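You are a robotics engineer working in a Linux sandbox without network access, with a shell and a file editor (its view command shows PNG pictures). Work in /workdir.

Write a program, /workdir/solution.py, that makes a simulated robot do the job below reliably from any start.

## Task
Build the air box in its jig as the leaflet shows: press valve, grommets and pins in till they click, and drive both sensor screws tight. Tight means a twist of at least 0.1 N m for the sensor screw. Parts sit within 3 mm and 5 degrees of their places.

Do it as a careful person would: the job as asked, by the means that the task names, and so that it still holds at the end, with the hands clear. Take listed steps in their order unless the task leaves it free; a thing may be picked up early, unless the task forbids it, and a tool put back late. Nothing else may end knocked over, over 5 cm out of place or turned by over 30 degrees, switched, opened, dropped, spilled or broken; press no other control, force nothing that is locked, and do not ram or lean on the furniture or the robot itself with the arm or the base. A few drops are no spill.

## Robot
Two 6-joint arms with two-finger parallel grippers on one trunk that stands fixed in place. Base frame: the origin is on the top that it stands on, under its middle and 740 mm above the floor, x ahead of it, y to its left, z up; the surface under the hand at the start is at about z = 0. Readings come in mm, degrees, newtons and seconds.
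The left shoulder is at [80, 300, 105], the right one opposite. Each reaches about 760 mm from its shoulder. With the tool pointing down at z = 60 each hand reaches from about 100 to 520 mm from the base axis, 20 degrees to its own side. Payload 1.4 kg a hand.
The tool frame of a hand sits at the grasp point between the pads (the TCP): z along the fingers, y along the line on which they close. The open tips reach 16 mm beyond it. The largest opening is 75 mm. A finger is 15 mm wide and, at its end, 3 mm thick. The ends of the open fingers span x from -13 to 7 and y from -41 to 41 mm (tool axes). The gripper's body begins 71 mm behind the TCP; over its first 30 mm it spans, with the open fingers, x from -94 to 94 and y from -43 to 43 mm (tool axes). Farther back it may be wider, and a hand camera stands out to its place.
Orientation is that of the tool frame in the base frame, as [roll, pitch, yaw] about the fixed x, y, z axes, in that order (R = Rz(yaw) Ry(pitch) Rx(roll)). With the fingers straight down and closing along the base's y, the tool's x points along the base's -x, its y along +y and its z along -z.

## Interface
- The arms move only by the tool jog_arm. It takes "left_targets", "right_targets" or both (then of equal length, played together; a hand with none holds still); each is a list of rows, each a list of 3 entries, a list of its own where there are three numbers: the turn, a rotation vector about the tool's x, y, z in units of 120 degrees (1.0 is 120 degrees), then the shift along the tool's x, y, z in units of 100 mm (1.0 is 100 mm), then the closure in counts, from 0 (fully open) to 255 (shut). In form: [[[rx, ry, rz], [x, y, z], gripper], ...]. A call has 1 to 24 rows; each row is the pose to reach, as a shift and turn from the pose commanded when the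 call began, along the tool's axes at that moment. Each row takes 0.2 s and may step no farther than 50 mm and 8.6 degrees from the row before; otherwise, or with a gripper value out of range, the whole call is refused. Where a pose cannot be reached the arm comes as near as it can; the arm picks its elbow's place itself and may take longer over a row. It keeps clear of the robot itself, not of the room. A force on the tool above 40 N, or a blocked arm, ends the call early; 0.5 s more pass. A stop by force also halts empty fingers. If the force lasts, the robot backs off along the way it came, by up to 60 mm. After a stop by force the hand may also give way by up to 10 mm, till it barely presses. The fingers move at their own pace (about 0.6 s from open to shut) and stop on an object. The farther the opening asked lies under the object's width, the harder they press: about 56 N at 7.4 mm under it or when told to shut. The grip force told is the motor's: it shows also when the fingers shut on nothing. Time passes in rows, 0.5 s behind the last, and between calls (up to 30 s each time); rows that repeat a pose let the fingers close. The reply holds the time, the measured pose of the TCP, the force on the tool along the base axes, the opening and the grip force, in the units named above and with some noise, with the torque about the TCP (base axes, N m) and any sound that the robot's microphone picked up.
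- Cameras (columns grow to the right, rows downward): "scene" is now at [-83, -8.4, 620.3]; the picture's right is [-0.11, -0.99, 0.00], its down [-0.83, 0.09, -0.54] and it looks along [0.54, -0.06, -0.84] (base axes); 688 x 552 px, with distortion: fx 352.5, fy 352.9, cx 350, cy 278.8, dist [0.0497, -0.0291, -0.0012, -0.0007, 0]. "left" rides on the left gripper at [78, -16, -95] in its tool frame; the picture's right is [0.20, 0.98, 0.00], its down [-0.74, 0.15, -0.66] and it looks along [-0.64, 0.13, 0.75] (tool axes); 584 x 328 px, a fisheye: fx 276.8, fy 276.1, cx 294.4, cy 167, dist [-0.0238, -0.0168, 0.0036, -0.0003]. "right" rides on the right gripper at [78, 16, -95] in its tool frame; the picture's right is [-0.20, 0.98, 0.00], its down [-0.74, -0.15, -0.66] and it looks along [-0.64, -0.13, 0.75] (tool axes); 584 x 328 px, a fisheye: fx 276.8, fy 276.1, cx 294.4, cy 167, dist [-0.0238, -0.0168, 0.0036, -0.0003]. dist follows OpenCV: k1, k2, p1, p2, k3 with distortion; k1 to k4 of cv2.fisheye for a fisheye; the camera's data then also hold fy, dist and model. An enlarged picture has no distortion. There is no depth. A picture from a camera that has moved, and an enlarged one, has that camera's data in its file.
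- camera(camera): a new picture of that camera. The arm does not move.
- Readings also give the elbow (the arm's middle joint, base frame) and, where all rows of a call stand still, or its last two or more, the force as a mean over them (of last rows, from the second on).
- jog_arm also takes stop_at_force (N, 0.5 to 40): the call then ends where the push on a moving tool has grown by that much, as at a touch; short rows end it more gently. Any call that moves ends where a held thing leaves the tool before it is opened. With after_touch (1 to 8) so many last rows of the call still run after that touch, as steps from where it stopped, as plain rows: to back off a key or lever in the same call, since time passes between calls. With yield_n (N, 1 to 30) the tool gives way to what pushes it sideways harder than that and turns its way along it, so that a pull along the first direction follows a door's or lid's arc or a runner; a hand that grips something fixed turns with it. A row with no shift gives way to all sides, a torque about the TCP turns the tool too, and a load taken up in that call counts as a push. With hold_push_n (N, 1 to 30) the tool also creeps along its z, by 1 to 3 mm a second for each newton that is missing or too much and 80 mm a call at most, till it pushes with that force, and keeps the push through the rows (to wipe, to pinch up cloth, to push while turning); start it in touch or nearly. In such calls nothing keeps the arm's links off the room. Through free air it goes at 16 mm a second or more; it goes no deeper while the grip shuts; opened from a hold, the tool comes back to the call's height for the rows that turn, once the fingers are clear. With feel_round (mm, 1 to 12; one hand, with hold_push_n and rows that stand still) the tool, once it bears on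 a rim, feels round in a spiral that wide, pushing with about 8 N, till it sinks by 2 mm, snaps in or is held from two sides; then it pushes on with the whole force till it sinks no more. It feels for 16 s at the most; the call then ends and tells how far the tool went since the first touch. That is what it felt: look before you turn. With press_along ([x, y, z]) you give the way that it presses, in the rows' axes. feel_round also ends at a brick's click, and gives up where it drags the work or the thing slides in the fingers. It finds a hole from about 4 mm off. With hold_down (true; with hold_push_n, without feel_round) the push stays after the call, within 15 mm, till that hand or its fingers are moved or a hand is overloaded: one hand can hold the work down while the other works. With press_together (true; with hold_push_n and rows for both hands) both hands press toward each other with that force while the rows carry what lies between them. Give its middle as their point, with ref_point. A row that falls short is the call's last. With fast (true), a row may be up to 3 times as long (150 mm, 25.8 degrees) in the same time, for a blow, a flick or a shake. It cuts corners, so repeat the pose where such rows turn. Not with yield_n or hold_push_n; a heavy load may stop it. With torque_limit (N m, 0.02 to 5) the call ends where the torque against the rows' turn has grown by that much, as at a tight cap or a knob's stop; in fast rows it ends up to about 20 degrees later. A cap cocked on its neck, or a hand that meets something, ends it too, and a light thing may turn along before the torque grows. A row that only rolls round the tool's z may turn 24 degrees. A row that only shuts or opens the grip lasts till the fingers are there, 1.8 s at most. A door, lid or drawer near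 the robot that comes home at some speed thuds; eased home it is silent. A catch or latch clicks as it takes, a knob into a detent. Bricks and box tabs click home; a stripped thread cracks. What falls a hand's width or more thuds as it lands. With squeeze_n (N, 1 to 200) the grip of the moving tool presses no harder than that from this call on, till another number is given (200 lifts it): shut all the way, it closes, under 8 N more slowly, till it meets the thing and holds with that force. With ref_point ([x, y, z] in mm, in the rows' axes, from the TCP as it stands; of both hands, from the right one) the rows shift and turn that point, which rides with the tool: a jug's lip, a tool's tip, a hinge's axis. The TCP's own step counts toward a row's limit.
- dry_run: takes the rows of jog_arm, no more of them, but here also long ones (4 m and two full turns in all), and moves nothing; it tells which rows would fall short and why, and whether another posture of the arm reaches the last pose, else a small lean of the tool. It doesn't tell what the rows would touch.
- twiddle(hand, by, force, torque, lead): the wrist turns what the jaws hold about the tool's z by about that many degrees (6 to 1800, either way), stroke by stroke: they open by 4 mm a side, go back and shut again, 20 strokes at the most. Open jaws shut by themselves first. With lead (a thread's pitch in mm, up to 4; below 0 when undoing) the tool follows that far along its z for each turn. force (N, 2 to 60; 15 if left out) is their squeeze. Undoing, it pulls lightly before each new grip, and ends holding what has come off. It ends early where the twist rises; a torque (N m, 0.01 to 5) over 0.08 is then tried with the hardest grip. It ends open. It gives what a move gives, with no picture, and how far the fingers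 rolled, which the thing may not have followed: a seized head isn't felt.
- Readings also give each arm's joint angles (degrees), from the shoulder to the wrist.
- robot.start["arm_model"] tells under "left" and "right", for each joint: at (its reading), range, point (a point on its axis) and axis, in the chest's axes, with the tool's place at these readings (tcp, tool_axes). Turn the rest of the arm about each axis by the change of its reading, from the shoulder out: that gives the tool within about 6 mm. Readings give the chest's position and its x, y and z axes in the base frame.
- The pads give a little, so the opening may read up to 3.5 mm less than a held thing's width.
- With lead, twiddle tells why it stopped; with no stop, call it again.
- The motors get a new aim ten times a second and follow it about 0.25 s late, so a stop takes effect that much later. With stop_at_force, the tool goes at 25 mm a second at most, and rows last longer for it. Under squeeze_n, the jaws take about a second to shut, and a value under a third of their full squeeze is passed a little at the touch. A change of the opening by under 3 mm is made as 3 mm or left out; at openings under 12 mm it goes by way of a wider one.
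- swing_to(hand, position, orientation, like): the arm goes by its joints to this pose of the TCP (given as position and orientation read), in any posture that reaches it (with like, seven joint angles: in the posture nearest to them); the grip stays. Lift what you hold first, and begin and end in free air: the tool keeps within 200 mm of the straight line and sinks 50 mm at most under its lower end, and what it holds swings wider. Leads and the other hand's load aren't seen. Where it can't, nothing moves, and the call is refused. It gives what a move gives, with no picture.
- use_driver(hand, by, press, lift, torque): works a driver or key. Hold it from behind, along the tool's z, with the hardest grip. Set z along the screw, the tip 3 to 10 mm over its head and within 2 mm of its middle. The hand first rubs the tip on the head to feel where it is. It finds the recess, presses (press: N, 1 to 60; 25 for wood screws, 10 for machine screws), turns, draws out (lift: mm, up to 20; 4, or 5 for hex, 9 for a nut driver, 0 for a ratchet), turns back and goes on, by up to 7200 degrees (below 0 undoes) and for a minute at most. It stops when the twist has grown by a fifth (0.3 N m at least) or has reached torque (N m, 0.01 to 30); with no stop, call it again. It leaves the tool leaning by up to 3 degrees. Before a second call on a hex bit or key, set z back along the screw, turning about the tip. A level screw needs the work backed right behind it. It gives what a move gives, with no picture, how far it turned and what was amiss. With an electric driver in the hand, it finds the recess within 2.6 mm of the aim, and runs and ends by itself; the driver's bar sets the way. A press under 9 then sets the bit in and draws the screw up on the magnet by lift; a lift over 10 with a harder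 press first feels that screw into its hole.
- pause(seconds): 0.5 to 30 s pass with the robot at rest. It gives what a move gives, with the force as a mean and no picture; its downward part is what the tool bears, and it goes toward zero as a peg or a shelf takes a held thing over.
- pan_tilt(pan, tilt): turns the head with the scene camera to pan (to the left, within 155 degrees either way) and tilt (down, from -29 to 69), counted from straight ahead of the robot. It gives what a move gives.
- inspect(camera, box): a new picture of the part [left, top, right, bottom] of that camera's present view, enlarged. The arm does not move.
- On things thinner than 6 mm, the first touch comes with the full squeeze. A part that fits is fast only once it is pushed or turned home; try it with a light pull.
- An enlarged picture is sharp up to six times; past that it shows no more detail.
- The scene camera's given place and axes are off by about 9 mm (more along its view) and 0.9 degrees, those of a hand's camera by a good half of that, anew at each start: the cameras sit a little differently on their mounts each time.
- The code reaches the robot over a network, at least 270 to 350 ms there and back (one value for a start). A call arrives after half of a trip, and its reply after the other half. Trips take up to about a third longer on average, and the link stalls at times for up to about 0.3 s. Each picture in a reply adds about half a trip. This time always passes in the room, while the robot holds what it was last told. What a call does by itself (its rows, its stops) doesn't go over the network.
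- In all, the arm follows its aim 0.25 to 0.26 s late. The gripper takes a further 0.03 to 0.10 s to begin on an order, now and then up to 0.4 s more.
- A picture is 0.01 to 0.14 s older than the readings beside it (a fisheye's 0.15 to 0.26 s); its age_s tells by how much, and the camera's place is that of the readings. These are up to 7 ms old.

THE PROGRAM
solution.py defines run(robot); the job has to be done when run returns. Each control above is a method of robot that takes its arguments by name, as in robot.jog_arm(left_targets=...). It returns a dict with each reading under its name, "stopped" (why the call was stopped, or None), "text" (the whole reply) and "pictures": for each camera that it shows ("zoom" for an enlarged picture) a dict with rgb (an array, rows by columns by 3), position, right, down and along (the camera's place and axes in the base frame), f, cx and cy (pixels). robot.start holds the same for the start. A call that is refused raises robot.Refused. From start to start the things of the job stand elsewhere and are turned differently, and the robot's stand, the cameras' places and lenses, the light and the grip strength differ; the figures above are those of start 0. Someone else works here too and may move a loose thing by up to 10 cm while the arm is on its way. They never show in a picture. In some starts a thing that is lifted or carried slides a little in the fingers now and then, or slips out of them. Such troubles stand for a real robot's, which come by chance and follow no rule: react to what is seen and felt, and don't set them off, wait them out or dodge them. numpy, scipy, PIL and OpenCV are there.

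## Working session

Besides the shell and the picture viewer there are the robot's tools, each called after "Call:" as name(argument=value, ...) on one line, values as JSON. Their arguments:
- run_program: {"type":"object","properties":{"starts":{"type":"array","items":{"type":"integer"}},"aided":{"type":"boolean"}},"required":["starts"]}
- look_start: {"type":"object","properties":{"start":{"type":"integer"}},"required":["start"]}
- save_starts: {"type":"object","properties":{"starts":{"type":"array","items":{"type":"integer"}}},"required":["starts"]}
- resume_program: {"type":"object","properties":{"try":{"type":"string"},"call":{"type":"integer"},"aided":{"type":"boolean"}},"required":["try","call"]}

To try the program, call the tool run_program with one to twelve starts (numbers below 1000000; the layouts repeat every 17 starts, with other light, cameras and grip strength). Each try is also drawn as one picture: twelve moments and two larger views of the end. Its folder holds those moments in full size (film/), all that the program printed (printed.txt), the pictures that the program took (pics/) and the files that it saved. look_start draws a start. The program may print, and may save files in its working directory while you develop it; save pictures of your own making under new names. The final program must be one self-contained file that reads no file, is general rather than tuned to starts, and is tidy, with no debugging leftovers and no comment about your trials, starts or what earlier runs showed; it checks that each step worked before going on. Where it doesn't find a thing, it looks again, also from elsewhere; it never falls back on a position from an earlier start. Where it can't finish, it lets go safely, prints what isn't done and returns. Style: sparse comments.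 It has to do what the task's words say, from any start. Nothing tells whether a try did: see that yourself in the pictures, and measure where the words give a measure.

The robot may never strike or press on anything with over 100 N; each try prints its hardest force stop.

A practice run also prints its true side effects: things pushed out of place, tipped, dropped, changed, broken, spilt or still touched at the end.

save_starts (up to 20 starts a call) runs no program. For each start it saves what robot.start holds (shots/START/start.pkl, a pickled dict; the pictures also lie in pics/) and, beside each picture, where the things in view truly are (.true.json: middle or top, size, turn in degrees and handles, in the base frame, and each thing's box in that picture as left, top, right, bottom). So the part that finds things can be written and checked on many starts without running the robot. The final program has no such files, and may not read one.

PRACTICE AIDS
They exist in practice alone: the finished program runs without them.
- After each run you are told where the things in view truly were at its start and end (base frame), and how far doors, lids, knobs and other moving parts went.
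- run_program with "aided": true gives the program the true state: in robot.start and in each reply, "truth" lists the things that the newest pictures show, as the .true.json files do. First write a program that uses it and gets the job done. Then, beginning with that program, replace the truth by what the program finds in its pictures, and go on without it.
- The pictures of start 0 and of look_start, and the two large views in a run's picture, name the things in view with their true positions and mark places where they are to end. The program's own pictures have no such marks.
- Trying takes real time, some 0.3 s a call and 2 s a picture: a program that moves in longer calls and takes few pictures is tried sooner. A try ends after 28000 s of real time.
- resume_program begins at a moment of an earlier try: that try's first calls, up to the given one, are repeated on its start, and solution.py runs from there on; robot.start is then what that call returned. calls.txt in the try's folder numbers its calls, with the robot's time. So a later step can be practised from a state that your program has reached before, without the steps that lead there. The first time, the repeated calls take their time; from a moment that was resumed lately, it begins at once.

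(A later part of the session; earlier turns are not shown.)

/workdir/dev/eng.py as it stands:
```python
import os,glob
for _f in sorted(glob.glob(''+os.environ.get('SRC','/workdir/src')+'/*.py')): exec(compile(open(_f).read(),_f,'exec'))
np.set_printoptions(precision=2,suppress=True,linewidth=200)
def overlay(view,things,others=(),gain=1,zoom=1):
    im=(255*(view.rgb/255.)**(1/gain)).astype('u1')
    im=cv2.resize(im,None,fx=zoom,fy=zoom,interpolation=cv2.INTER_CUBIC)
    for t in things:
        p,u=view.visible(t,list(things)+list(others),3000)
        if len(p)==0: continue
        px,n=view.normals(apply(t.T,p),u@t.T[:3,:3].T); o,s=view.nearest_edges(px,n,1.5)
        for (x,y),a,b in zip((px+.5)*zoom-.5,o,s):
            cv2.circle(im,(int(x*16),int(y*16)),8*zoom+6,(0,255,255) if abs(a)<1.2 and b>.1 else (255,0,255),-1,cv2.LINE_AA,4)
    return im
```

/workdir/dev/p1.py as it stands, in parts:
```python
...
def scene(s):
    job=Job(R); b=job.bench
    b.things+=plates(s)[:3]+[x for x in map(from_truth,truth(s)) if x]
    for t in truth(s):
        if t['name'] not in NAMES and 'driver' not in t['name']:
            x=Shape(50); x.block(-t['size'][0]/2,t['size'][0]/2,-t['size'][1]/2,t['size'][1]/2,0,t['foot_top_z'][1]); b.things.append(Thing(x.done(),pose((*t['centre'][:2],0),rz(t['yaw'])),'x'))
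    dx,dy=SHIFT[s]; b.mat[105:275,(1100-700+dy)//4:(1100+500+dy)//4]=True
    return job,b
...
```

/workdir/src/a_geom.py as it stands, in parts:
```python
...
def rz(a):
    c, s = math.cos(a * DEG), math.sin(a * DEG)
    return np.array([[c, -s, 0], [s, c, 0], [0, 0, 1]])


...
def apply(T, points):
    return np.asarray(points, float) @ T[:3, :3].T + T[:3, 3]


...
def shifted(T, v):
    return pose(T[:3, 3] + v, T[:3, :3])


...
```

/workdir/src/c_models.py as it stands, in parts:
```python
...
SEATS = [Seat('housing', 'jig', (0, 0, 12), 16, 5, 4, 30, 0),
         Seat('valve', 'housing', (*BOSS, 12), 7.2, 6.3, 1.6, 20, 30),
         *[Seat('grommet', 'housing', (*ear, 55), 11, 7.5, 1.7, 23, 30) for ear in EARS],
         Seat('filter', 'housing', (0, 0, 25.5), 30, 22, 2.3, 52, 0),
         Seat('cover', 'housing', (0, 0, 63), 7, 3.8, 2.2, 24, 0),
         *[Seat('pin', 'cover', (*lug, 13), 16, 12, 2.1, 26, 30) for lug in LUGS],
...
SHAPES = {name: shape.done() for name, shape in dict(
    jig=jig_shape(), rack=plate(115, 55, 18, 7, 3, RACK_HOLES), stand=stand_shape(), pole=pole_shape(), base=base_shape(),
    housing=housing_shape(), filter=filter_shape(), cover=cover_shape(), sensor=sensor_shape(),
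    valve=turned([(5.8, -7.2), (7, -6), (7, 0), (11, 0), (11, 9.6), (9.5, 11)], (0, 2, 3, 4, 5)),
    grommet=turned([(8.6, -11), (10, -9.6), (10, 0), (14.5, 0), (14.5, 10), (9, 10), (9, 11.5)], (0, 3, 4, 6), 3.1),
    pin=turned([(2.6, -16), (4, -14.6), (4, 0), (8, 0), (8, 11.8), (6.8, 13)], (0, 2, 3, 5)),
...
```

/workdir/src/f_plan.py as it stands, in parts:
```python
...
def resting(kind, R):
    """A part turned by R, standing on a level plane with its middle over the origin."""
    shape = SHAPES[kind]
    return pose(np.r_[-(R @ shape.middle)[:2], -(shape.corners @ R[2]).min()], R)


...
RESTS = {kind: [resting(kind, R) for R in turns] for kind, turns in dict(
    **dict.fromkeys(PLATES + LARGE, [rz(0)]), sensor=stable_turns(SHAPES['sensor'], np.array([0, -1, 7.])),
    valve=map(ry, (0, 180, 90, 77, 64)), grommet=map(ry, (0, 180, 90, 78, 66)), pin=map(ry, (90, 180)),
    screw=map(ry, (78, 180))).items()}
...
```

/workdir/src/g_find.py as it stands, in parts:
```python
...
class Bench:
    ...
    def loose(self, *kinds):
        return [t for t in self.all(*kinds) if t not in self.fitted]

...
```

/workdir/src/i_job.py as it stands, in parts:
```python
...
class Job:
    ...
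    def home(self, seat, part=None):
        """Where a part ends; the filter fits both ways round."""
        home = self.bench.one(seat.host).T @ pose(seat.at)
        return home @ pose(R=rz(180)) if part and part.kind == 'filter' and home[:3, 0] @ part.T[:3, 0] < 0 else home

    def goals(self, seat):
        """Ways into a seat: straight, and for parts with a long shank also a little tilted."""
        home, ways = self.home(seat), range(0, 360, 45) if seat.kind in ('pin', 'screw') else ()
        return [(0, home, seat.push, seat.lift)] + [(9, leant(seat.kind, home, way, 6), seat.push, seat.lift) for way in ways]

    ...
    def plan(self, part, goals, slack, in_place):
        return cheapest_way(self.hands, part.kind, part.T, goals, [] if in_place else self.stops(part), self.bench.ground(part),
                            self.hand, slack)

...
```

```bash
cd /workdir && cat src/f_plan.py
```

```text
# ---------------------------------------------------------------- grips

TIP = np.array([[6.5, 0, 15.5], [-4, 0, 15.5], [-7.5, 0, 12]])
PAD = np.array([1., 0, 8])
PAD_RIM = np.linspace([(6.6, 0, 9), *TIP], [*TIP, (-29, 0, -12.3)], 60).reshape(-1, 3)
# Round parts as radius and height of the head, and radius and length of the shank.
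HEADS = {'valve': (11, 11, 7, 7.2), 'grommet': (14.5, 10.8, 10, 11), 'pin': (8, 13, 4, 16), 'screw': (5.4, 4.1, 2.9, 14)}
NARROW = 5
ROUND_SCREW, STROKE_STEP = 2 * HEADS['screw'][0] + NARROW, 4


def hand_outline():
    """Points on the shut hand and wrist as x, y, z, the finger that carries them and their class of margin."""
    points = []
    for z in np.r_[15.5, 12:-13:-4, -20:-61:-8]:
        back, front, thick = (np.interp(-z, -FINGER[:, 0], FINGER[:, k]) for k in (1, 2, 3))
        points += [(x, side * y, z, side, 1 + (z < -15)) for x in np.linspace(back, front, 2 + (z > 15) + 2 * (z < -15))
                   for y in (0, thick) for side in (-1, 1)]
    points += [(x, y, z, 0, 3) for x in np.linspace(-94, 12, 6) for y in np.linspace(-43, 43, 5) for z in (-66, -95)]
    points += [(x, y, z, 0, 3) for x, z in ((35, -85), (55, -85), (78, -90), (95, -88), (106, -108), (95, -128))
               for y in (-34, -11, 11, 34)]
    points += [(30 * math.cos(t) - 44, 30 * math.sin(t), z, 0, 3) for t in np.arange(8) * math.pi / 4
               for z in (-115, -140, -165)]
    return np.array(points)


HAND = hand_outline()


def hand_points(opening):
    return HAND[:, :3] + np.multiply.outer(np.multiply.outer(opening / 2, HAND[:, 3]), (0, 1, 0))


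def opening_for(kind, width):
    return np.minimum(width + (16 if kind in LARGE else 10 if kind == 'screw' else 12), OPEN)


class Grips:
    """Tool poses in a part's frame with their widths and costs, and the turns that leave the part the same."""

    def __init__(self, grips, turns=(0,), clear_of=None, gap=1.):
        if clear_of:
            grips = [g for g in grips if clear_of.distance(apply(g[0], hand_points(g[1] + 8))).min() > gap]
        self.poses, self.widths, self.costs = map(np.array, zip(*grips))
        self.angles, self.turns = turns, np.array([pose(R=rz(a)) for a in turns])


def reaching(R, centre, beyond):
    """A tool pose with its pads at a point on a lying part's axis and its tips no farther than beyond past the axis."""
    tool = centre - R @ PAD
    side = np.sign(R[0, 2])
    tool[0] -= side * max(0, (side * (tool + TIP @ R.T)[:, 0]).max() - beyond)
    return pose(tool, R)


def round_grips(radius, height, shank, length):
    """Grips across a round head from all angles, and some across the shank or end to end that only serve to carry."""
    grips, flat = [], height < 5
    beyond = radius - min(2, .15 * radius)
    ways = [(lean, beyond, 0.) for lean in range(-175, 181, 5)] + [(lean, 2.8, 1.5) for lean in range(30, 60, 5) if flat]
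    for lean, past, cost in ways:
        T = reaching(ry(180 + lean), np.array([0, 0, height / 2]), past)
        tips = apply(T, TIP)[:, 2]
        T[2, 3] += max(0, (-4 if flat else 2) - tips.min()) * (abs(lean) < 70)
        T[2, 3] -= max(0, tips.max() - height + 2) * (abs(lean) > 110)
        grips.append((T, 2 * radius, cost))
    past = shank if flat else beyond
    for flip in (0, 180):
        endwise = reaching(ry(90) @ rz(90 + flip), np.array([0, 0, (height - length) / 2]), past - 1)
        grips += [(endwise @ pose((-x, 0, 0)), height + length, 5 + x) for x in (0, 3.5)]
        if length > 12:
            grips += [(reaching(ry(90 + lean) @ rz(flip), np.array([0, 0, -.62 * length]), past - .7), 2 * shank, 6.)
                      for lean in (-30, -15, 0, 15)]
    return Grips(grips, np.arange(0, 360, 7.5 if flat else 15))


def side_grips(centre, width, turn, floor, most, cost=0., depths=(0,)):
    """Grips that close level across a place, leaning by up to most either way, with the tips above floor."""
    grips = []
    for flip, depth, lean in itertools.product((0, 180), depths, np.arange(-most, most + 1, 7.5)):
        R = rz(turn + flip) @ ry(180 + lean)
        tool = centre - R @ (PAD - depth * UP)
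        tool[2] += max(0, floor - (tool + TIP @ R.T)[:, 2].min())
        grips.append((pose(tool, R), width, cost - .1 * depth))
    return grips


def touching(lean):
    """The shut fingers with their lowest corner on the origin."""
    R = ry(180 + lean)
    tool = -R @ (np.interp(lean, (-10, 10), TIP[:2, 0]), 0, TIP[0, 2])
    return pose(tool - (tool + TIP @ R.T)[:, 2].min() * UP, R)


GRIPS = {kind: round_grips(*sizes) for kind, sizes in HEADS.items()}
GRIPS['housing'] = Grips(
    [g for a in (-1, 1) for g in side_grips(np.array([0, 65.8 * a, 60]), 3.6, 0, 57, 37.5)
     + side_grips(np.array([96.5 * a, 0, 60]), 3.2, 90, 57, 37.5, 3)] + side_grips(np.array([0, 83, 26]), 38, 90, 10, 7.5, 4),
    clear_of=SHAPES['housing'])
GRIPS['filter'] = Grips(side_grips(np.array([0, 0, 46]), 12, 0, 41, 52.5)
                        + side_grips(np.array([0, 0, 46]), 50, 90, 41, 52.5, 1), (0, 180), SHAPES['filter'])
GRIPS['cover'] = Grips(side_grips(np.array([-6, 0, 50]), 36, 0, 42, 60) + [
    g for turn in (90, 45, 135, 0) for g in side_grips(np.array([54, 0, 65]), 44, turn, 59, 52.5, 1.5 if turn == 90 else 4)],
    clear_of=SHAPES['cover'], gap=2.8)
GRIPS['sensor'] = Grips(side_grips(np.array([0, 0, 14]), 23.2, 90, 7, 90, 0, (0, -5))
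                        + side_grips(np.array([0, -6.2, 14]), 34.5, 0, 7, 90, 1, (0, -5))
                        + [(pose(R=rx(180)) @ T, width, cost) for width, turn in ((13.8, 90), (12, 0))
                           for T, _, cost in side_grips(np.array([0, 0, 15]), width, turn, 5, 75, 5)])
TOUCHES = Grips([(touching(lean), 0, 0.) for lean in range(-50, 51, 10)], np.arange(0, 360, 15))


def resting(kind, R):
    """A part turned by R, standing on a level plane with its middle over the origin."""
    shape = SHAPES[kind]
    return pose(np.r_[-(R @ shape.middle)[:2], -(shape.corners @ R[2]).min()], R)


def stable_turns(shape, centre):
    faces = np.unique(ConvexHull(shape.corners).equations.round(3), axis=0)
    feet = centre - faces[:, :3] * (faces @ np.r_[centre, 1])[:, None]
    downs = faces[(feet @ faces[:, :3].T + faces[:, 3]).max(1) < .2, :3]
    return [turn_onto(down + [1e-6, 0, 0], -UP) for down in downs]


RESTS = {kind: [resting(kind, R) for R in turns] for kind, turns in dict(
    **dict.fromkeys(PLATES + LARGE, [rz(0)]), sensor=stable_turns(SHAPES['sensor'], np.array([0, -1, 7.])),
    valve=map(ry, (0, 180, 90, 77, 64)), grommet=map(ry, (0, 180, 90, 78, 66)), pin=map(ry, (90, 180)),
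    screw=map(ry, (78, 180))).items()}

# ---------------------------------------------------------------- room to move

MARGINS, GAPS = (0, 1, 4, 10, 25), np.array([0, 0, 2, 5, 40])
RISE = pose(UP) - pose()
CORNER, CELLS = np.array([-400, -1100]), np.array([1400, 2200])


def relief(thing):
    """The heights of a thing on the grid of cells, as its first cell and a patch."""
    corners = apply(thing.T, thing.shape.corners)
    first = np.floor(corners[:, :2].min(0)).astype(int) - 1
    patch = np.zeros(np.ceil(corners[:, :2].max(0)).astype(int) + 2 - first, np.float32)
    for planes, ball in zip(thing.shape.planes, thing.shape.balls):
        normals = planes[:, :3] @ thing.T[:3, :3].T
        ends, rise = planes[:, 3] + normals @ thing.T[:3, 3] + .3, np.where(np.abs(normals[:, 2]) < 1e-5, 1e-5, normals[:, 2])
        centre = apply(thing.T, ball[:3])[:2] - first
        (x0, y0), (x1, y1) = np.maximum(centre - ball[3] - 1, 0).astype(int), np.minimum(centre + ball[3] + 2, patch.shape).astype(int)
        x, y = np.ogrid[x0 + first[0]:x1 + first[0], y0 + first[1]:y1 + first[1]]
        z = ((ends - normals[:, 0] * x[..., None]) - normals[:, 1] * y[..., None]) / rise
        top, bottom = z[..., rise > 0].min(-1), z[..., rise < 0].max(-1)
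        patch[x0:x1, y0:y1] = np.maximum(patch[x0:x1, y0:y1], np.where(top >= bottom, top - .3, 0))
    return first - CORNER, patch


class Ground:
    """How high things stand on the bench, widened by each of the margins."""

    def __init__(self, things, unknown):
        heights = unknown.copy()
        for thing in things:
            if thing.relief is None or norm(between(thing.relief[0], thing.T)) > .3:
                thing.relief = thing.T, *relief(thing)
            _, (x, y), patch = thing.relief
            if min(x, y) >= 0 and np.all(np.add((x, y), patch.shape) <= CELLS):
                area = heights[x:x + patch.shape[0], y:y + patch.shape[1]]
                np.maximum(area, patch, out=area)
        heights = np.int16(10 * heights + .5)
        self.tenths = np.array([cv2.dilate(heights, np.ones((2 * m + 1,) * 2)) for m in MARGINS])

    def height(self, points, margin=1):
        x, y = np.moveaxis(np.clip(np.round(points[..., :2]).astype(int) - CORNER, 0, CELLS - 1), -1, 0)
        return self.tenths[margin, x, y] / 10

    def clearance(self, arm, q, opening, load=None, care=0):
        """How far the arm at each of these readings is from touching the bench or itself; care shifts the margins."""
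        frames = arm.frames(q)
        tool = frames[-1]
        hand = hand_points(np.broadcast_to(opening, len(q)))
        classes = HAND[:, 4].astype(int)
        if load is not None:
            hand = np.concatenate([hand, np.broadcast_to(load, (len(q), *load.shape))], 1)
            classes = np.r_[classes, np.ones(len(load), int)]
        points = hand @ tool[:, :3, :3].transpose(0, 2, 1) + tool[:, None, :3, 3]
        gaps = points[..., 2] - self.height(points, np.minimum(classes + care, 4)) - GAPS[classes]
        elbow, wrist, knuckle = (frame[:, None, :3, 3] for frame in frames[2:5])
        motor = knuckle - np.array([[35], [68]]) * frames[3][:, None, :3, 0]
        limbs = np.concatenate([elbow, (elbow + wrist) / 2, wrist, knuckle, motor], 1)
        out = np.minimum(gaps.min(1), (limbs[..., 2] - self.height(limbs, 4) - GAPS[4]).min(1))
        return np.minimum(out, crowding(arm, q) - 50)


def crowding(arm, q):
    """How near the hand comes to the middle of the arm's own links or its foot, or the arm to the pole."""
    frames = arm.frames(q)
    points = HAND[HAND[:, 2] > -130, :3][::3] @ frames[-1][:, :3, :3].transpose(0, 2, 1) + frames[-1][:, None, :3, 3]
    foot, shoulder, elbow, wrist = (frame[:, None, :3, 3] for frame in frames[:4])
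    limbs = np.concatenate([*np.linspace(shoulder, elbow, 4), *np.linspace(elbow, wrist, 7)], 1)
    out = np.minimum(norm(points[..., :2], axis=-1).min(1) + 12, norm(limbs[..., :2], axis=-1).min(1) - 35)
    for a, b in ((foot * (1, 1, 0), foot), (shoulder, elbow), (elbow, wrist)):
        t = np.clip(np.sum((points - a) * (b - a), -1) / np.sum((b - a) ** 2, -1), 0, 1)
        out = np.minimum(out, norm(points - a - t[..., None] * (b - a), axis=-1).min(1))
    for posture in arm.refused:
        out[norm((q - posture) * (1, 1, 1, .7, .7, .4), axis=1) < 7] = 0
    return out


def climb(arm, q, heights):
    """Postures above q, leaning outward and drawn in as far as the wrist needs."""
    T, (out, axis) = arm.frames(q)[-1], rz(q[0]).T[:2]
    changes = sorted(itertools.product(range(0, 70, 2), (0, 15, 30, 60, 90)), key=lambda c: c[0] + c[1])
    poses = np.array([pose(T[:3, 3] - pull * out, rot(-lean * axis) @ T[:3, :3]) for lean, pull in changes])
    postures = [q]
    for height in heights:
        options = arm.reach(poses + height * RISE)
        options = options[leeway(options) > min(5, leeway(q) - .1)]
        postures.append(options[0] if len(options) else postures[-1])
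    return postures


def resample(corners, step):
    """Joint angles along a chain of postures, about a step of the hand apart, and the way gone at each."""
    corners = np.array(corners)
    way = np.r_[0, np.cumsum(1e-6 + norm(np.diff(corners, axis=0) * (7, 7, 6, 5, 5, 4.5), axis=1))]
    at = step(way[-1]) if callable(step) else np.linspace(0, way[-1], int(way[-1] / step) + 2)
    return np.array([np.interp(at, way, c) for c in corners.T]).T, at


def route(arm, start, goal, ground, opening, load):
    """A chain of postures that stays well clear of everything once it has left its ends, or as clear as can be; or None."""
    heights = (15, 30, 50, 75, 105, 140, 180, 230)
    up, down = climb(arm, start, heights), climb(arm, goal, heights)
    ends = min(ground.clearance(arm, np.array([start, goal]), opening, load).min(), 0) - .5

    def chains():
        yield [up[:a + 1] + down[b::-1] for a in range(len(up)) for b in range(len(down))]
        middle = np.array([-5, 85, 65, 0, 0.])
        vias = [[np.r_[start[0], middle], np.r_[goal[0], middle]]]
        vias += [[q] for q in np.where(arm.chance.random((60, 6)) < .5, up[4], down[4]) + arm.chance.normal(0, 12, (60, 6))
                 if leeway(q) > 5 and ground.clearance(arm, q[None], opening, load, 3) > 30]
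        yield [up[:a + 1] + via + down[b::-1] for via in vias[:25] for a, b in ((1, 1), (3, 3), (5, 5), (8, 8), (1, 5), (5, 1))]

    fallbacks = [(0., None)]
    for options in chains():
        for chain in sorted(options, key=lambda c: resample(c, 1e3)[1][-1]):
            path, _ = resample(chain, 14)
            tips = arm.frames(path)[-1][:, :3, 3]
            aside = np.minimum(*(norm((tips - end) * (1, 1, .05), axis=1) for end in tips[[0, -1]]))
            spare = ground.clearance(arm, path, opening, load) - ends
            wide = np.where(aside < 40, 99, ground.clearance(arm, path, opening, load, 3))
            if np.all(spare >= np.minimum(.4 * aside, 15)) and np.all(wide > np.minimum(30, .3 * aside)):
                return chain
            if np.all(spare >= np.minimum(.1 * aside, 4)):
                fallbacks.append((np.min(spare / (np.minimum(aside, 60) + 1)), chain))
    return max(fallbacks, key=lambda f: f[0])[1]


def grip_costs(arm, kind, T, ground, push=0., lift=30., grips=None, slack=0.):
    """What each grip, in each of the part's turns, costs with the part at T; inf where it can't be had."""
    grips = grips or GRIPS[kind]
    tools = T @ grips.turns[None] @ grips.poses[:, None]
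    costs = np.full(tools.shape[:2], np.inf)
    k, s = np.nonzero((tools[..., 2, 2] < -.1) & (np.abs(tools[..., 2, 1]) < .45))
    tools = tools[k, s]
    q = arm.reach(tools)
    room = np.minimum(leeway(q), leeway(arm.reach(tools + lift * RISE)) + 2)
    if push:
        room = np.minimum(room, leeway(q + wind_up(arm.frames(q), -push * UP, tools[:, :3, 3])) + 2)
    keep = room > 3
    if keep.any():
        k, s, q, room, tools = (x[keep] for x in (k, s, q, room, tools))
        gap, tight = ground.clearance(arm, q, opening_for(kind, grips.widths[k])), np.zeros(len(q))
        for spare in (NARROW, 1):
            short = gap < -slack
            if short.any():
                gap[short] = ground.clearance(arm, q[short], grips.widths[k[short]] + spare, care=-1)
                tight += short * (1 + (spare < NARROW))
        if arm.held:
            gap = np.minimum(gap, ground.clearance(arm, q, grips.widths[k] + 1, care=-1) + 1)
        lean = np.arccos(np.clip(-tools[:, 2, 2], -1, 1)) / DEG
        sight = np.linspace(PAD, arm.eye[:3, 3], 14)[2:] @ tools[:, :3, :3].transpose(0, 2, 1) + tools[:, None, :3, 3]
        blind = np.any(ground.height(sight, 0) > sight[..., 2] + 8, 1)
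        if kind in LARGE:
            blind = blind + np.maximum(.6 - unit(sight[:, -1] - sight[:, 0])[:, 2], 0)
        costs[k, s] = np.where(gap < -slack, np.inf, grips.costs[k] / 2 + (lean / 35) ** 2 + 40 * tools[:, 2, 1] ** 2
                               + 8 / room + .5 / (.3 + np.maximum(gap, 0)) - 2 * np.minimum(gap, 0)
                               + 3 * tight + 5 * blind + np.maximum(110 - crowding(arm, q), 0) / 8
                               + np.maximum(48 - q[:, 2], 0) / 5 + (kind == 'screw') * np.maximum(lean - 62, 0))
    return costs


def cheapest_way(arms, kind, start, goals, stops, ground, ready, slack):
    """The legs (arm, grip, where to) that bring a part to one of its goals, by way of stops if need be.

    A goal is (cost, pose, push, lift); a stop is (pose at which it is let go, pose in which it comes to rest).
    The arm that is ready is preferred; slack is how far the first grip may cut into the margins.
    """
    def costs(T, *how, **options):
        return np.concatenate([grip_costs(arm, kind, T, ground, *how, **options).min(1) + arm.handicap[kind]
                               + (arm is not ready) for arm in arms])

    leave, enter = [costs(start, slack=slack)], [np.inf]
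    finish = np.array([goal[0] + costs(*goal[1:]) for goal in goals])
    best = [(0., [])]
    for extra in ([], stops):
        for release, rest in extra:
            enter.append(costs(release))
            leave.append(costs(rest) if np.isfinite(enter[-1]).any() else enter[-1])
            best.append((np.inf, []))
        for _ in range(3 * bool(extra)):
            reached = np.array([total + c for (total, _), c in zip(best, leave)])
            for n in range(1, len(best)):
                i, k = np.unravel_index(np.argmin(reached + enter[n]), reached.shape)
                if reached[i, k] + enter[n][k] + 6 < best[n][0]:
                    best[n] = reached[i, k] + enter[n][k] + 6, best[i][1] + [(k, extra[n - 1][0])]
        totals = np.array([total + c for (total, _), c in zip(best, leave)])[:, None] + finish
        i, g, k = np.unravel_index(np.argmin(totals), totals.shape)
        if totals[i, g, k] < 12 or extra is stops:
            break
    if not np.isfinite(totals[i, g, k]):
        return None
    count = len(GRIPS[kind].poses)
    return totals[i, g, k], [(arms[k // count], k % count, T) for k, T in best[i][1] + [(k, goals[g][1])]]


def free_spots(ground, mat, radius, arms, keep_off, most):
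    """Bare places on the mat where the arms work well, spread out, the roomiest first."""
    step = 4
    heights = ground.tenths[2, ::step, ::step] / 10
    room, tall = (step * cv2.distanceTransform(np.uint8(free), cv2.DIST_L2, 5) for free in (mat & (heights < 1), heights < 30))
    cells = np.argwhere(room > radius + 14)
    spots, room, tall = cells * step + CORNER, room[tuple(cells.T)], tall[tuple(cells.T)]
    reach = np.array([norm(spots - (60, 300 * arm.side), axis=1) for arm in arms])
    merit = (np.minimum(room - radius, 50) + .5 * np.minimum(tall, 120) + .6 * np.minimum(norm(spots - keep_off, axis=1), 230)
             - np.maximum(190 - norm(spots, axis=1), 0) - np.maximum(110 - spots[:, 0], 0))
    chosen = []
    for zone in itertools.islice(itertools.cycle([reach.max(0)] + list(reach)), most):
        value = merit - np.maximum(np.abs(zone - 290) - 50, 0)
        if len(value) and value.max() > 0:
            chosen.append(spots[value.argmax()])
            merit = merit - 300 * np.maximum(1 - norm(spots - chosen[-1], axis=1) * math.sqrt(most) / 240, 0)
    return chosen


def stops_for(kind, spots):
    """Where a part may be set down on its way, as (pose when let go, pose at rest)."""
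    yaws = range(0, 360, 45)
    if kind in ('valve', 'grommet'):
        poses = [(ry(0), ry(0))] + [(rz(yaw) @ ry(tilt), rz(yaw) @ ry(90)) for yaw in yaws for tilt in (90, 102)]
    elif kind in HEADS:
        poses = [(rz(yaw) @ RESTS[kind][0][:3, :3],) * 2 for yaw in yaws]
    else:
        poses = [(rz(yaw) @ R,) * 2 for yaw in yaws for R in [rx(0), rx(-90)][:1 + (kind == 'sensor')]]
    return [tuple(shifted(resting(kind, R), (*spot, 0)) for R in pair) for spot in spots for pair in poses]


def widest_stroke(arm, foot, ground, care):
    """The cost and the tool's poses of the best clockwise turn of the fingers round a screw that stands at foot.

    The more care, the farther the head is kept from the pads' edges, and the more level the fingers.
    """
    best, outward = (np.inf, None), unit(np.cross(foot - (60, 300 * arm.side, 0), UP))
    turns = np.array([pose(R=rz(-yaw)) for yaw in range(0, 360, STROKE_STEP)])
    tips = np.vstack([TIP + (0, 7, 0), TIP - (0, 7, 0)])
    for lean, ahead, tilt in itertools.product([*range(-50, 51, 5), -7.5, -2.5, 2.5], (2, 3, 4, 5.5), (0, 2, 4, 8)):
        rim = PAD_RIM @ ry(180 + lean).T
        along, _, rises = (rim - rim[:, 2].min() * UP)[rim[:, 2] < rim[:, 2].min() + 1.5].T
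        room, head = min(ahead, np.ptp(along) - ahead), along.min() + ahead
        if room < max(1.4, ahead - 1):
            continue
        rise = rises[np.abs(along - head) < .4].min()
        tools = pose(foot, rot(tilt * outward)) @ turns @ pose((-head, 0, -rim[:, 2].min()), ry(180 + lean))
        tools[:, 2, 3] = foot[2] - (tools[:, 2, :3] @ tips.T).min(1)
        q = arm.reach(tools)
        good = (leeway(q) > 1.5) & (leeway(arm.reach(tools + 9 * RISE)) > 0)
        if good.any():
            good[good] = (ground.clearance(arm, q[good], ROUND_SCREW - 2, care=-1) > -.6) & (crowding(arm, q[good]) > 75)
        for count in range(18, 4, -1):
            windows = (np.arange(len(tools))[:, None] + np.arange(count)) % len(tools)
            windows = windows[good[windows].all(1) & (np.abs(np.diff(q[windows], axis=1)).max((1, 2)) < 20)]
            if len(windows):
                ease = .2 * np.minimum(leeway(q)[windows].min(1), 8) - np.maximum(48 - q[windows, 2].min(1), 0) / 3
                cost = care * (12 / room + 2 * rise + .3 * tilt) - ease.max() - 10 * math.log(count - 2.5)
                best = min(best, (cost, tools[windows[ease.argmax()]]), key=lambda b: b[0])
                break
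    return best
```

```bash
cd /workdir && cat dev/p1.py; cat dev/h.py; cat mk.sh
```

```text
from lay import *
import time
class R: start=pickle.load(open('/workdir/shots/0/start.pkl','rb'))
def show(legs,kind):
    out=[]
    for n,(a,k,T) in enumerate(legs):
        G=GRIPS[kind].poses[k]
        out.append(f"{a.name[0]}{angle(G[:3,2],-UP):.0f}"+(f"@{T[:2,3].round().astype(int).tolist()}".replace(' ','') if n<len(legs)-1 else ''))
    return ' '.join(out)
def scene(s):
    job=Job(R); b=job.bench
    b.things+=plates(s)[:3]+[x for x in map(from_truth,truth(s)) if x]
    for t in truth(s):
        if t['name'] not in NAMES and 'driver' not in t['name']:
            x=Shape(50); x.block(-t['size'][0]/2,t['size'][0]/2,-t['size'][1]/2,t['size'][1]/2,0,t['foot_top_z'][1]); b.things.append(Thing(x.done(),pose((*t['centre'][:2],0),rz(t['yaw'])),'x'))
    dx,dy=SHIFT[s]; b.mat[105:275,(1100-700+dy)//4:(1100+500+dy)//4]=True
    return job,b
if __name__=='__main__':
  for s in map(int,sys.argv[1:]):
    t0=time.time(); job,b=scene(s); jig=b.one('jig'); out=[]
    for t in list(job.in_the_way()):
        out.append('mv'+t.kind[:3]); r=job.plan(t,job.spots(t),2.5)
        if r is None: out.append(f'!!clear {t.kind}'); continue
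        t.T=r[1][-1][2]
    for seat in SEATS:
        c=b.loose(seat.kind)
        if not c: continue
        t=c[0]; goal=job.home(seat)
        r=job.plan(t,job.goals(seat),2.5); g=b.ground(t)
        if r is None:
            out.append(f'!!{t.kind}{t.middle.round()}({[int(np.isfinite(grip_costs(a,t.kind,T,g,*h)).sum()) for T,h in ((t.T,()),(goal,(seat.push,seat.lift))) for a in job.hands]})')
        elif r[0]>11 or len(r[1])>1: out.append(f'{t.kind[:3]} {r[0]:.0f} '+show(r[1],t.kind)+(' TILT' if angle(r[1][-1][2][:3,2],UP)>2 else ''))
        t.T=goal; b.fitted.append(t)
    print(s,f'{time.time()-t0:.0f}s',' | '.join(out),flush=True)
"""dev harness: logging, overlays, checkpoints"""
from lay import *
import os,time,gzip,traceback,resource
T0=time.time(); R_=[None]
def fm(x):
    if isinstance(x,np.ndarray): return '['+' '.join(f'{v:.1f}' for v in x.ravel())+']'
    if isinstance(x,(float,np.floating)): return f'{x:.2f}'
    return str(x)
def log(*a):
    with open('log.txt','a') as f: print(f'{R_[0].n if R_[0] else 0:4d}',*map(fm,a),file=f)
def things_of(r):
    t=r.get('truth',[]); return t.get('things',[]) if isinstance(t,dict) else t
class Rec:
    def __init__(s,robot): s.robot=robot; s.start=robot.start; s.Refused=robot.Refused; s.n=0; s.last=robot.start; s.truth=[]; s.t=0; R_[0]=s
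    def __getattr__(s,n):
        def f(**k):
            s.n+=1
            if time.time()-T0>LIMIT[0]: raise KeyboardInterrupt('time cap')
            r=getattr(s.robot,n)(**k); s.last=r; s.t=r.get('time_s',s.t)
            if n in('inspect','camera'): s.truth=things_of(r)
            return r
        return f
def tr(part,T=None):
    """truth minus belief"""
    T=part.T if T is None else T; m=apply(T,part.shape.middle)
    c=[t for t in R_[0].truth if NAMES.get(t['name'])==part.kind]
    if not c: return ''
    t=min(c,key=lambda t:norm(np.array(t['centre'])-m))
    tilt=angle(T[:3,2],UP)
    yaw='' if part.kind in HEADS else f" dyaw {wrap(t['yaw']-heading(T[:3,0])):.0f}"
    return f"TRUE-est {fm(np.array(t['centre'])-m)} tilt {t['tilt']}/{tilt:.0f}{yaw}"
def snap(hand,view,tag):
    os.makedirs('ov',exist_ok=True); o=hand.around()
    cv2.imwrite(f'ov/{view.n:04d}_{tag}.jpg',overlay(view,[t for t in hand.bench.things if t.kind in SHAPES and t.kind not in('pole','base')]+o[-1:],o,1.4)[...,::-1],[1,85])
def around(cls,name,before=None,after=None):
    f=getattr(cls,name)
    def g(self,*a,**k):
        x=before(self,*a,**k) if before else None
        try: r=f(self,*a,**k)
        except Exception as e:
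            if after: after(self,e,x,*a,**k)
            raise
        if after: after(self,r,x,*a,**k)
        return r
    setattr(cls,name,g)
def instrument(robot):
    ok=lambda r: not isinstance(r,Exception)
    around(Hand,'locate',lambda s,v,*a: s.camera()[0],lambda s,r,T,v,o,*a: ok(r) and log('      locate',s.name[0],between(T,v.T),*[f'{x.kind[:3]}{v.support(x,o)[0]:.2f}' for x in r]))
    def pic(s,v,x,*a):
        if not ok(v): return
        v.n=robot.n; s._v=v; os.makedirs('st',exist_ok=True)
        d={k:getattr(s,k) for k in ('name','x','P','q','way','eye','given_eye','grip','taken','grip_width','width','grey')}
        B=s.bench
        pickle.dump(dict(arm=d,held=B.things.index(s.held) if s.held else None,things=[(t.kind,t.T,t.cov,t in B.fitted) for t in B.things],truth=robot.truth,pic=dict(f=v.f,cx=v.c[0]+.5,cy=v.c[1]+.5)),open(f'st/{v.n:04d}.pkl','wb'))
    around(Arm,'picture',None,pic)
    around(Hand,'look',None,lambda s,r,x,*a,**k: ok(r) and not a and snap(s,r,s.name[0]+'_look'))
    def seen(s,r,T,p):
        log('    see',p.kind,r if not ok(r) or not r else '',between(T,p.T),'sup',s._v.support(p,s.around())[0],tr(p)); snap(s,s._v,s.name[0]+'_see')
    around(Hand,'see_part',lambda s,p:p.T,seen)
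    def gauged(s,r,x,v,p,home,hi):
        log('    gauge',p.kind,r,between(home,p.T),'sup',s._v.support(p,s.around())[0],tr(p)); snap(s,s._v,s.name[0]+'_gauge')
    around(Hand,'gauge',None,gauged)
    around(Hand,'see_grip',lambda s,v:s.grip,lambda s,r,G,v: (log('    grip',between(G,s.grip),'sup',s._v.support(s.held,s.around())[0] if s.held else r,'w',s.width,tr(s.held,s.T@s.grip) if s.held else ''),s._v is not v and snap(s,s._v,s.name[0]+'_grip')))
    around(Arm,'settle',None,lambda s,r,x,*a,**k: log('      settle',r))
    around(Hand,'find_eye',None,lambda s,r,x,v: log('      eye',r,between(s.given_eye,s.eye)))
    around(Hand,'calibrate',lambda s: log('  calibrate',s.name))
    around(Hand,'sweep',lambda s,p: log('  sweep',s.name,len(p),[k for k in SMALL if s.bench.missing(k)]))
    around(Hand,'set_right',lambda s,seat,home: log('  set_right',seat.kind,between(home,s.T@s.grip)),lambda s,r,*a: log('  set_right ->',r))
    around(Job,'gauge',None,lambda s,r,x,p,*a: log('  gauged',p.kind,r,tr(p)))
    around(Hand,'grasp',lambda s,p,k,sl: log('  pick',s.name,p.kind,'k',k,'at',p.middle,'tilt',round(angle(p.T[:3,2],UP)),*['slack',sl]*(sl>4)),lambda s,r,x,p,k,sl: not s.held and log('  pick ->',r,'w',s.width))
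    around(Hand,'way_in',None,lambda s,r,x,p,tool,w: ok(r) and log('    way_in lean',round(angle(tool[:3,2],-UP)),'aside',norm(r[0][:3,3]-tool[:3,3]),'spare',r[1]-w))
    around(Hand,'shut',None,lambda s,r,x: log('    shut',s.width))
    around(Hand,'set_down',lambda s,T: log('  set_down',T[:3,3],'tilt',round(angle(T[:3,2],UP))))
    around(Hand,'insert',lambda s,h,seat,g: log('  insert',seat.kind,'tilt',round(angle(g[:3,2],UP))))
    def now(s,tool,tip):
        keep=robot.truth; robot.truth=things_of(robot.last) or keep
        out=[apply(s.T,tip)-apply(tool,tip),between(tool,s.T)[3:],s.sounds.replace('heard: ',' '),tr(s.held,s.T@s.grip) if s.held else '']; robot.truth=keep
        return out
    around(Hand,'feel_way',lambda s,tool,seat,i,d: log('  feel_way',d,'ray',tool[:3,:3]@unit(PAD-s.eye[:3,3]),'lean',round(angle(tool[:3,2],-UP))),lambda s,r,*a: log('  feel_way ->',r,s.clicked))
    around(Hand,'tap',None,lambda s,r,x,tool,tip,d,u: log('    tap',*now(s,tool,tip)))
    around(Hand,'stir',None,lambda s,r,x,tool,tip,*a: log('    stir',*now(s,tool,tip)))
    around(Hand,'press',None,lambda s,r,x,tool,tip,most,*a: log('    press',most,r,*now(s,tool,tip)))
    around(Hunch,'felt',None,lambda s,r,x,off,stop: log('   felt',off,'P',r,'err',s.weights@s.errors))
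    around(Hand,'push_down',lambda s,p,f,h: log('  push_down',s.name,p.kind,f,h))
    around(Hand,'turn_screw',lambda s,c,h,t,height,n,push,firm: log('  turn_screw',s.name,'h',height,'turn',n,'window',4*len(t)-4,'push',push,'tilt',round(max(abs(T[2,1]) for T in t)/DEG),'lean',round(angle(t[0][:3,2],-UP)*np.sign(t[0][2,0]))),lambda s,r,*a: log('  turn_screw ->',r))
    def stroked(s,r,x,path,opening,*a):
        e=between(s.model(path[-1],s.way)[0]@pose((1,0,14)),s.T@pose((1,0,14)))[:3]; cover=s.bench.one('cover'); p=apply(inv(cover.T),apply(s.T,TIP)); low=p[p[:,2].argmin()]-(0,0,FLANGE)
        t=min([(norm(np.array(t['centre'])-s.T[:3,3]),int(t['centre'][2]),int(t['yaw'])) for t in things_of(robot.last) if NAMES.get(t['name'])=='screw'],default=(0,))[1:]
        log('      back' if opening else '      stroke','w',s.width,'M',s.twist,'err',e,'tip',low,'F',np.array(robot.last.get(s.name+'_contact_force',[0.])),t,r)
    around(Hand,'stroke',None,stroked)
    around(Hand,'cant_in',None,lambda s,r,x,tool,d: log('    cant',*now(s,tool,s.grip[:3,3])))
    around(Job,'plan',lambda *a: time.process_time(),lambda s,r,t,p,g,sl,*a: log('      plan',p.kind,p.middle,f'{time.process_time()-t:.1f}s',*([r[0]]+[f"{a.name[0]}{angle(GRIPS[p.kind].poses[k][:3,2],-UP):.0f}" for a,k,T in r[1]] if r and ok(r) else [r])))
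    def surveyed(s,r,x):
        log('  survey',r or '',*[f'MISSING {k}' for k in (*PLATES,*LARGE,*SMALL) if s.missing(k)])
        full=robot.truth
        for t in s.loose(*LARGE,*SMALL):
            robot.truth=s._truth; d=tr(t)
            c=[u for u in s._truth if NAMES.get(u['name'])==t.kind]
            if not c or min(norm(np.array(u['centre'])-t.middle) for u in c)>3: log('    found',t.kind,t.middle,d)
    around(Bench,'survey',None,surveyed)
    around(Bench,'find_table',lambda s,m: setattr(s,'_truth',robot.truth))
    def called(s,r,x,*a,**k):
        ex=[l for l in robot.last['text'].splitlines() if not l.startswith(('left_','right_','time_s','chest','head','truth','left joints','right joints','stops so far'))]
        if ex or not ok(r): log('    TEXT',str(ex[:3])[:200],r or '')
    around(Arm,'call',None,called)
    around(Job,'recover',lambda s: log('  recover'))
    import builtins; p=builtins.print
    def pr(*a,**k):
        if 'file' not in k:
            log('!!',*a)
            if sys.exc_info()[1]: log('   at',*[f.name for f in traceback.extract_tb(sys.exc_info()[2]) if f.name!='g']); isinstance(sys.exc_info()[1],Setback) or log('CRASH',traceback.format_exc()[-900:])
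        p(*a,**k)
    builtins.print=pr

import glob as G
def rundir(run): return f'/workdir/runs/{run}' if isinstance(run,str) else sorted(G.glob(f'/workdir/runs/*_start{run}'))[-1]
def picfile(run,n):
    run=rundir(run); calls=[int(l.split()[0]) for l in open(run+'/calls.txt') if 'inspect' in l]
    files=sorted(G.glob(run+'/pics/*_zoom.png'),key=lambda f:int(os.path.basename(f).split('_')[0]))
    return files[calls.index(n)-len(calls)]
def restore(run,n):
    file=picfile(run,n); run=rundir(run)
    d=pickle.load(open(f'{run}/st/{n:04d}.pkl','rb'))
    class R: start=pickle.load(open('/workdir/shots/0/start.pkl','rb'))
    job=Job(R); b=job.bench; b.things=[]
    for k,T,c,f in d['things']:
        t=Thing(SHAPES[k],T,k); t.cov=c; b.things.append(t)
        if f: b.fitted.append(t)
    h=job.hands[d['arm']['name']=='right']; h.__dict__.update(d['arm']); h.held=b.things[d['held']] if d['held'] is not None else None
    p=d['pic']; p['rgb']=cv2.imread(file)[...,::-1].copy()
    def picture(*a):
        v=View(p,None); v.T,v.cov,_=h.camera(); h._v=v; return v
    h.picture=picture; R_[0]=R; R.truth=d['truth']; R.n=n; h.job=job
    return h,picture()

class _P(pickle.Pickler):
    def persistent_id(s,o):
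        if isinstance(o,Rec): return 'robot'
        if isinstance(o,Shape):
            for k,v in SHAPES.items():
                if v is o: return k
        if isinstance(o,View): return 'none'
def checkpoint(robot,job,i):
    os.makedirs('cp',exist_ok=True)
    for t in job.bench.things: t.relief=None
    try:
        with gzip.open(f'cp/{i}.pkl','wb',1) as f: _P(f).dump((job,robot.n))
    except Exception as e: log('no checkpoint',e)
def load(robot,path):
    class U(pickle.Unpickler):
        def persistent_load(s,k): return robot if k=='robot' else None if k=='none' else SHAPES[k]
    return U(gzip.open(path)).load()
def verdict(robot):
    T=things_of(robot.inspect(camera='scene',box=[0,0,688,552]))
    s=int(os.getcwd().split('start')[-1].split('_')[0]); dx,dy=SHIFT[s%17]
    for t in T:
        if t['name'] in NAMES: log('END',NAMES[t['name']],np.array(t['centre'])-(335+dx,-100+dy,0),t['yaw'],t['tilt'],t['foot_top_z'])
def mosaic(robot,job):
    if not robot.start.get('truth'): return
    s=int(os.getcwd().split('start')[-1].split('_')[0]); f=f'/workdir/mos/{s}.pkl'
    if any(int(os.path.basename(g)[:-4])%17==s%17 for g in G.glob('/workdir/mos/*.pkl')): return
    job.recover(); tiles=[]; T=[]
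    for b in [[0,0,688,552]]+[[x,y,x+120,y+96] for x in np.linspace(0,568,6).tolist() for y in (182,274,365,456)]:
        r=robot.inspect(camera='scene',box=b); p=dict(r['pictures']['zoom']); p['rgb']=cv2.imencode('.png',p['rgb'])[1]; tiles.append((b,p)); T+=things_of(r)
    pickle.dump(dict(start=robot.start,truth=T,tiles=tiles),open(f,'wb'))
def main(robot,cp=None,last=99,skip=()):
    robot=Rec(robot); first=0
    if cp: job,robot.n=load(robot,cp); first=int(os.path.basename(cp)[:-4])
    else: job=Job(robot)
    for x in job.hands: x.__dict__.setdefault('squeeze',0)
    instrument(robot)
    try:
        for i,(name,step) in list(enumerate(job.steps()))[first:last+1]:
            if i in skip: continue
            if i==0: mosaic(robot,job)
            checkpoint(robot,job,i)
            log('STEP',i,name,f'robot {robot.t:.0f}s real {time.time()-T0:.0f}s cpu {time.process_time():.0f}s mem {resource.getrusage(0).ru_maxrss//1024}')
            if not job.persist(step,TRIES[0]): log('GAVE UP',name); break
        else: checkpoint(robot,job,i+1); log('STEP',i+1,'end',f'robot {robot.t:.0f}s real {time.time()-T0:.0f}s cpu {time.process_time():.0f}s')
        if last==99: job.finish()
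        verdict(robot)
    except BaseException: log('CRASH',traceback.format_exc()[-1500:])
TRIES=[3]; LIMIT=[5400]
#!/bin/bash
# mk.sh [RUN STEP [LAST]] : writes the dev solution.py; prints the call to resume at
cd /workdir
if [ -n "$1" ] && [ "$1" != - ]; then d=$(ls -d runs/$(printf %03d $((10#$1)))_*); cp="'/workdir/$d/cp/$2.pkl'"; echo $d; grep "STEP $2 " $d/log.txt; else cp=None; fi
cat > solution.py <<F
import os, sys
os.environ['OPENBLAS_NUM_THREADS'] = os.environ['OMP_NUM_THREADS'] = '1'
sys.path.insert(0, '/workdir/dev')
import h
def run(robot):
    h.main(robot, $cp, ${3:-99})
F
```

```bash
cd /workdir/dev && sed -i 's/job.spots(t),2.5)/job.spots(t),2.5,False)/; s/job.goals(seat),2.5)/job.goals(seat),2.5,False)/' p1.py && cat > p2.py <<'E'
from p1 import *
for s in map(int,sys.argv[1:]):
    job,b=scene(s); t0=time.time()
    for seat in SEATS:
        if seat.kind=='sensor': break
        c=b.loose(seat.kind)
        if c: c[0].T=job.home(seat); b.fitted.append(c[0])
    t=b.loose('sensor')[0]; m=t.middle*(1,1,0); out=[]
    for i,rest in enumerate(RESTS['sensor']):
        for yaw in (0,110):
            t.T=shifted(resting('sensor',rz(yaw)@rest[:3,:3]),m)
            r=job.plan(t,job.goals(seat),2.5,False)
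            out.append(f'{i}(z{rest[2,2]:.1f})/{yaw}: '+('NONE' if r is None else f'{r[0]:.0f} n{len(r[1])}'))
    print(s,f'{time.time()-t0:.0f}s',' | '.join(out),flush=True)
E
export OPENBLAS_NUM_THREADS=1; (timeout 500 python3 p2.py 12 3 > /tmp/a.txt 2>&1 &  timeout 500 python3 p1.py 0 2 5 12 14 > /tmp/b.txt 2>&1; wait); cat /tmp/a.txt /tmp/b.txt
```

```text
12 74s 0(z0.7)/0: 6 n1 | 0(z0.7)/110: 8 n1 | 1(z-0.7)/0: NONE | 1(z-0.7)/110: NONE | 2(z-0.7)/0: NONE | 2(z-0.7)/110: NONE | 3(z-0.6)/0: NONE | 3(z-0.6)/110: NONE | 4(z-0.6)/0: NONE | 4(z-0.6)/110: NONE | 5(z-0.6)/0: NONE | 5(z-0.6)/110: NONE | 6(z0.0)/0: NONE | 6(z0.0)/110: NONE | 7(z0.4)/0: 22 n2 | 7(z0.4)/110: 18 n2 | 8(z0.5)/0: 18 n2 | 8(z0.5)/110: 14 n2 | 9(z1.0)/0: 5 n1 | 9(z1.0)/110: 4 n1 | 10(z-1.0)/0: NONE | 10(z-1.0)/110: 28 n2 | 11(z0.0)/0: 24 n2 | 11(z0.0)/110: 6 n1 | 12(z-0.7)/0: NONE | 12(z-0.7)/110: NONE | 13(z-0.8)/0: NONE | 13(z-0.8)/110: NONE | 14(z0.8)/0: 14 n2 | 14(z0.8)/110: 21 n2
3 81s 0(z0.7)/0: NONE | 0(z0.7)/110: 16 n2 | 1(z-0.7)/0: NONE | 1(z-0.7)/110: NONE | 2(z-0.7)/0: NONE | 2(z-0.7)/110: NONE | 3(z-0.6)/0: NONE | 3(z-0.6)/110: NONE | 4(z-0.6)/0: NONE | 4(z-0.6)/110: NONE | 5(z-0.6)/0: NONE | 5(z-0.6)/110: NONE | 6(z0.0)/0: NONE | 6(z0.0)/110: NONE | 7(z0.4)/0: 24 n2 | 7(z0.4)/110: NONE | 8(z0.5)/0: 15 n2 | 8(z0.5)/110: NONE | 9(z1.0)/0: 16 n2 | 9(z1.0)/110: 11 n1 | 10(z-1.0)/0: 32 n2 | 10(z-1.0)/110: NONE | 11(z0.0)/0: 13 n1 | 11(z0.0)/110: 11 n1 | 12(z-0.7)/0: NONE | 12(z-0.7)/110: NONE | 13(z-0.8)/0: NONE | 13(z-0.8)/110: NONE | 14(z0.8)/0: NONE | 14(z0.8)/110: 26 n2
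0 32s mvval | mvpin | gro 18 l140@[396,356] l60 | pin 24 r90@[153,29] l60 | pin 24 l95@[150,120] r65 | scr 16 r55@[153,120] l50
2 40s mvfil | mvsen | mvpin | mvscr | pin 12 r60 | pin 17 r90@[110,-544] r55 | scr 15 l60 | scr 37 r80@[107,-544] r40
5 28s mvval | mvgro | mvpin | mvscr | pin 18 l100@[110,612] l55 | scr 15 l80@[115,625] l40
12 41s mvfil | mvval | mvpin | mvscr | pin 14 l70 | pin 16 r95@[173,-19] l65 | pin 12 r70 | pin 19 r95@[110,-636] r55 | scr 15 r75@[183,-13] l50
14 27s mvval | mvgro | mvpin | mvscr | cov 11 r30 | pin 16 l110@[265,427] l60 | pin 19 l70@[347,393] l55 | scr 17 r85@[153,43] l40
```

```bash
cd /workdir/dev && grep -n "sensor" ../src/c_models.py | head; sed -n '/^def sensor_shape/,/^def /p' ../src/c_models.py; cat > _t.py <<'E'
from lay import *
np.set_printoptions(precision=2,suppress=True)
for i,r in enumerate(RESTS['sensor']):
    P=apply(r,SHAPES['sensor'].corners); low=P[P[:,2]<.3]
    c=apply(r,np.array([0,-1,7.]))
    print(i,'up in part',r[2,:3],'com h',round(c[2],1),'foot',np.ptp(low[:,:2],axis=0))
E
python3 _t.py; cd ..; grep -n "sensor" runs/041_start216/log.txt | tail -22 | cut -c1-200
```

```text
4:SMALL = ('sensor', 'grommet', 'valve', 'pin', 'screw')
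5:COUNTS = dict(housing=1, filter=1, cover=1, sensor=1, grommet=3, valve=1, pin=4, screw=2)
13:STAND_HOLES = {'sensor': [(-55, 30)], 'screw': [(-70, -32), (-25, -32)]}
14:TOPS = dict(housing=(0, 0, 4.4), filter=(0, 0, 57), cover=(-6, 0, 65), sensor=(0, 0, 23.7), grommet=(0, 0, 11.5),
27:         Seat('sensor', 'cover', (*SOCKET, 65), 23.7, 4, 1.5, 32, 0),
29:BORES = {'grommet': 10.3, 'valve': 7.3, 'pin': 4.3, 'sensor': 7.3, 'screw': 2.7}
115:def sensor_shape():
157:    housing=housing_shape(), filter=filter_shape(), cover=cover_shape(), sensor=sensor_shape(),
def sensor_shape():
    s = Shape(.8)
    s.box(-29, 35, -11, 11, 0, 3.4)
    for x, y in SCREW_HOLES:
        s.ring((x - SOCKET[0], y, 3.4), 3.6)
    shoulder, top = outline(-11.6, 11.6, -11, 11, 21.7, 2, 1), outline(-9.6, 9.6, -9, 9, 23.7, .1, 1)
    s.prism(shoulder - [0, 0, 17.3], shoulder)
    s.solid(shoulder, top)
    s.loop(top[::2])
    s.box(-6.1, 6.1, -23.5, -11, 9, 20.6)
    s.box(-6.9, 6.9, -6, 6, -23.7, 0)
    return s


def turned(profile, rings=None, bore=0):
0 up in part [0.73 0.   0.68] com h 26.0 foot [32.41 22.  ]
1 up in part [ 0.72  0.   -0.69] com h 18.5 foot [28.15 22.  ]
2 up in part [ 0.71  0.   -0.71] com h 18.6 foot [ 2.9 18. ]
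3 up in part [ 0.6  -0.5  -0.63] com h 21.2 foot [13.17 25.  ]
4 up in part [ 0.57 -0.57 -0.6 ] com h 21.1 foot [ 9.28 26.68]
5 up in part [ 0.56 -0.57 -0.6 ] com h 21.0 foot [ 9.06 26.76]
6 up in part [0.48 0.88 0.  ] com h 22.7 foot [20.22 30.58]
7 up in part [0.29 0.85 0.45] com h 19.9 foot [26.8  36.66]
8 up in part [-0.    0.88  0.47] com h 18.9 foot [13.8  37.09]
9 up in part [-0.  0.  1.] com h 30.7 foot [13.8 12. ]
10 up in part [-0.  0. -1.] com h 16.7 foot [19.2 18. ]
11 up in part [-0. -1.  0.] com h 12.0 foot [64.  21.7]
12 up in part [-0.51 -0.51 -0.69] com h 21.5 foot [ 8.23 31.63]
13 up in part [-0.62  0.   -0.78] com h 19.0 foot [32.59 22.  ]
14 up in part [-0.65  0.    0.76] com h 27.9 foot [36.76 22.  ]
539: 742     found sensor [301.2 -959.1 22.6] TRUE-est [-175.2 432.1 1.4] tilt 180/141 dyaw 172
540: 742       plan sensor [301.2 -959.1 22.6] 2.7s None
541: 742       plan sensor [301.2 -959.1 22.6] 2.6s None
542: 742       plan sensor [301.2 -959.1 22.6] 2.6s None
543: 742 !! Setback: no way to move the sensor
547: 746     found sensor [299.6 -956.0 22.6] TRUE-est [-173.6 429.0 1.4] tilt 180/141 dyaw 172
548: 746       plan sensor [299.6 -956.0 22.6] 2.5s None
549: 746       plan sensor [299.6 -956.0 22.6] 2.6s None
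550: 746       plan sensor [299.6 -956.0 22.6] 2.5s None
551: 746 !! Setback: no way to move the sensor
555: 750     found sensor [299.6 -956.0 22.6] TRUE-est [-173.6 429.0 1.4] tilt 180/141 dyaw 172
556: 750       plan sensor [299.6 -956.0 22.6] 2.5s None
557: 750       plan sensor [299.6 -956.0 22.6] 2.5s None
558: 750       plan sensor [299.6 -956.0 22.6] 2.5s None
559: 750 !! Setback: no way to move the sensor
563: 754     found sensor [299.6 -956.0 22.6] TRUE-est [-173.6 429.0 1.4] tilt 180/141 dyaw 172
564: 754       plan sensor [299.6 -956.0 22.6] 2.3s None
565: 754       plan sensor [299.6 -956.0 22.6] 2.3s None
566: 754       plan sensor [299.6 -956.0 22.6] 2.4s None
567: 754 !! Setback: no way to move the sensor
569: 754 GAVE UP fit the sensor
573: 755 END sensor [-209.0 -327.0 24.0] -75.00 180 [0.0, 48.0]
```

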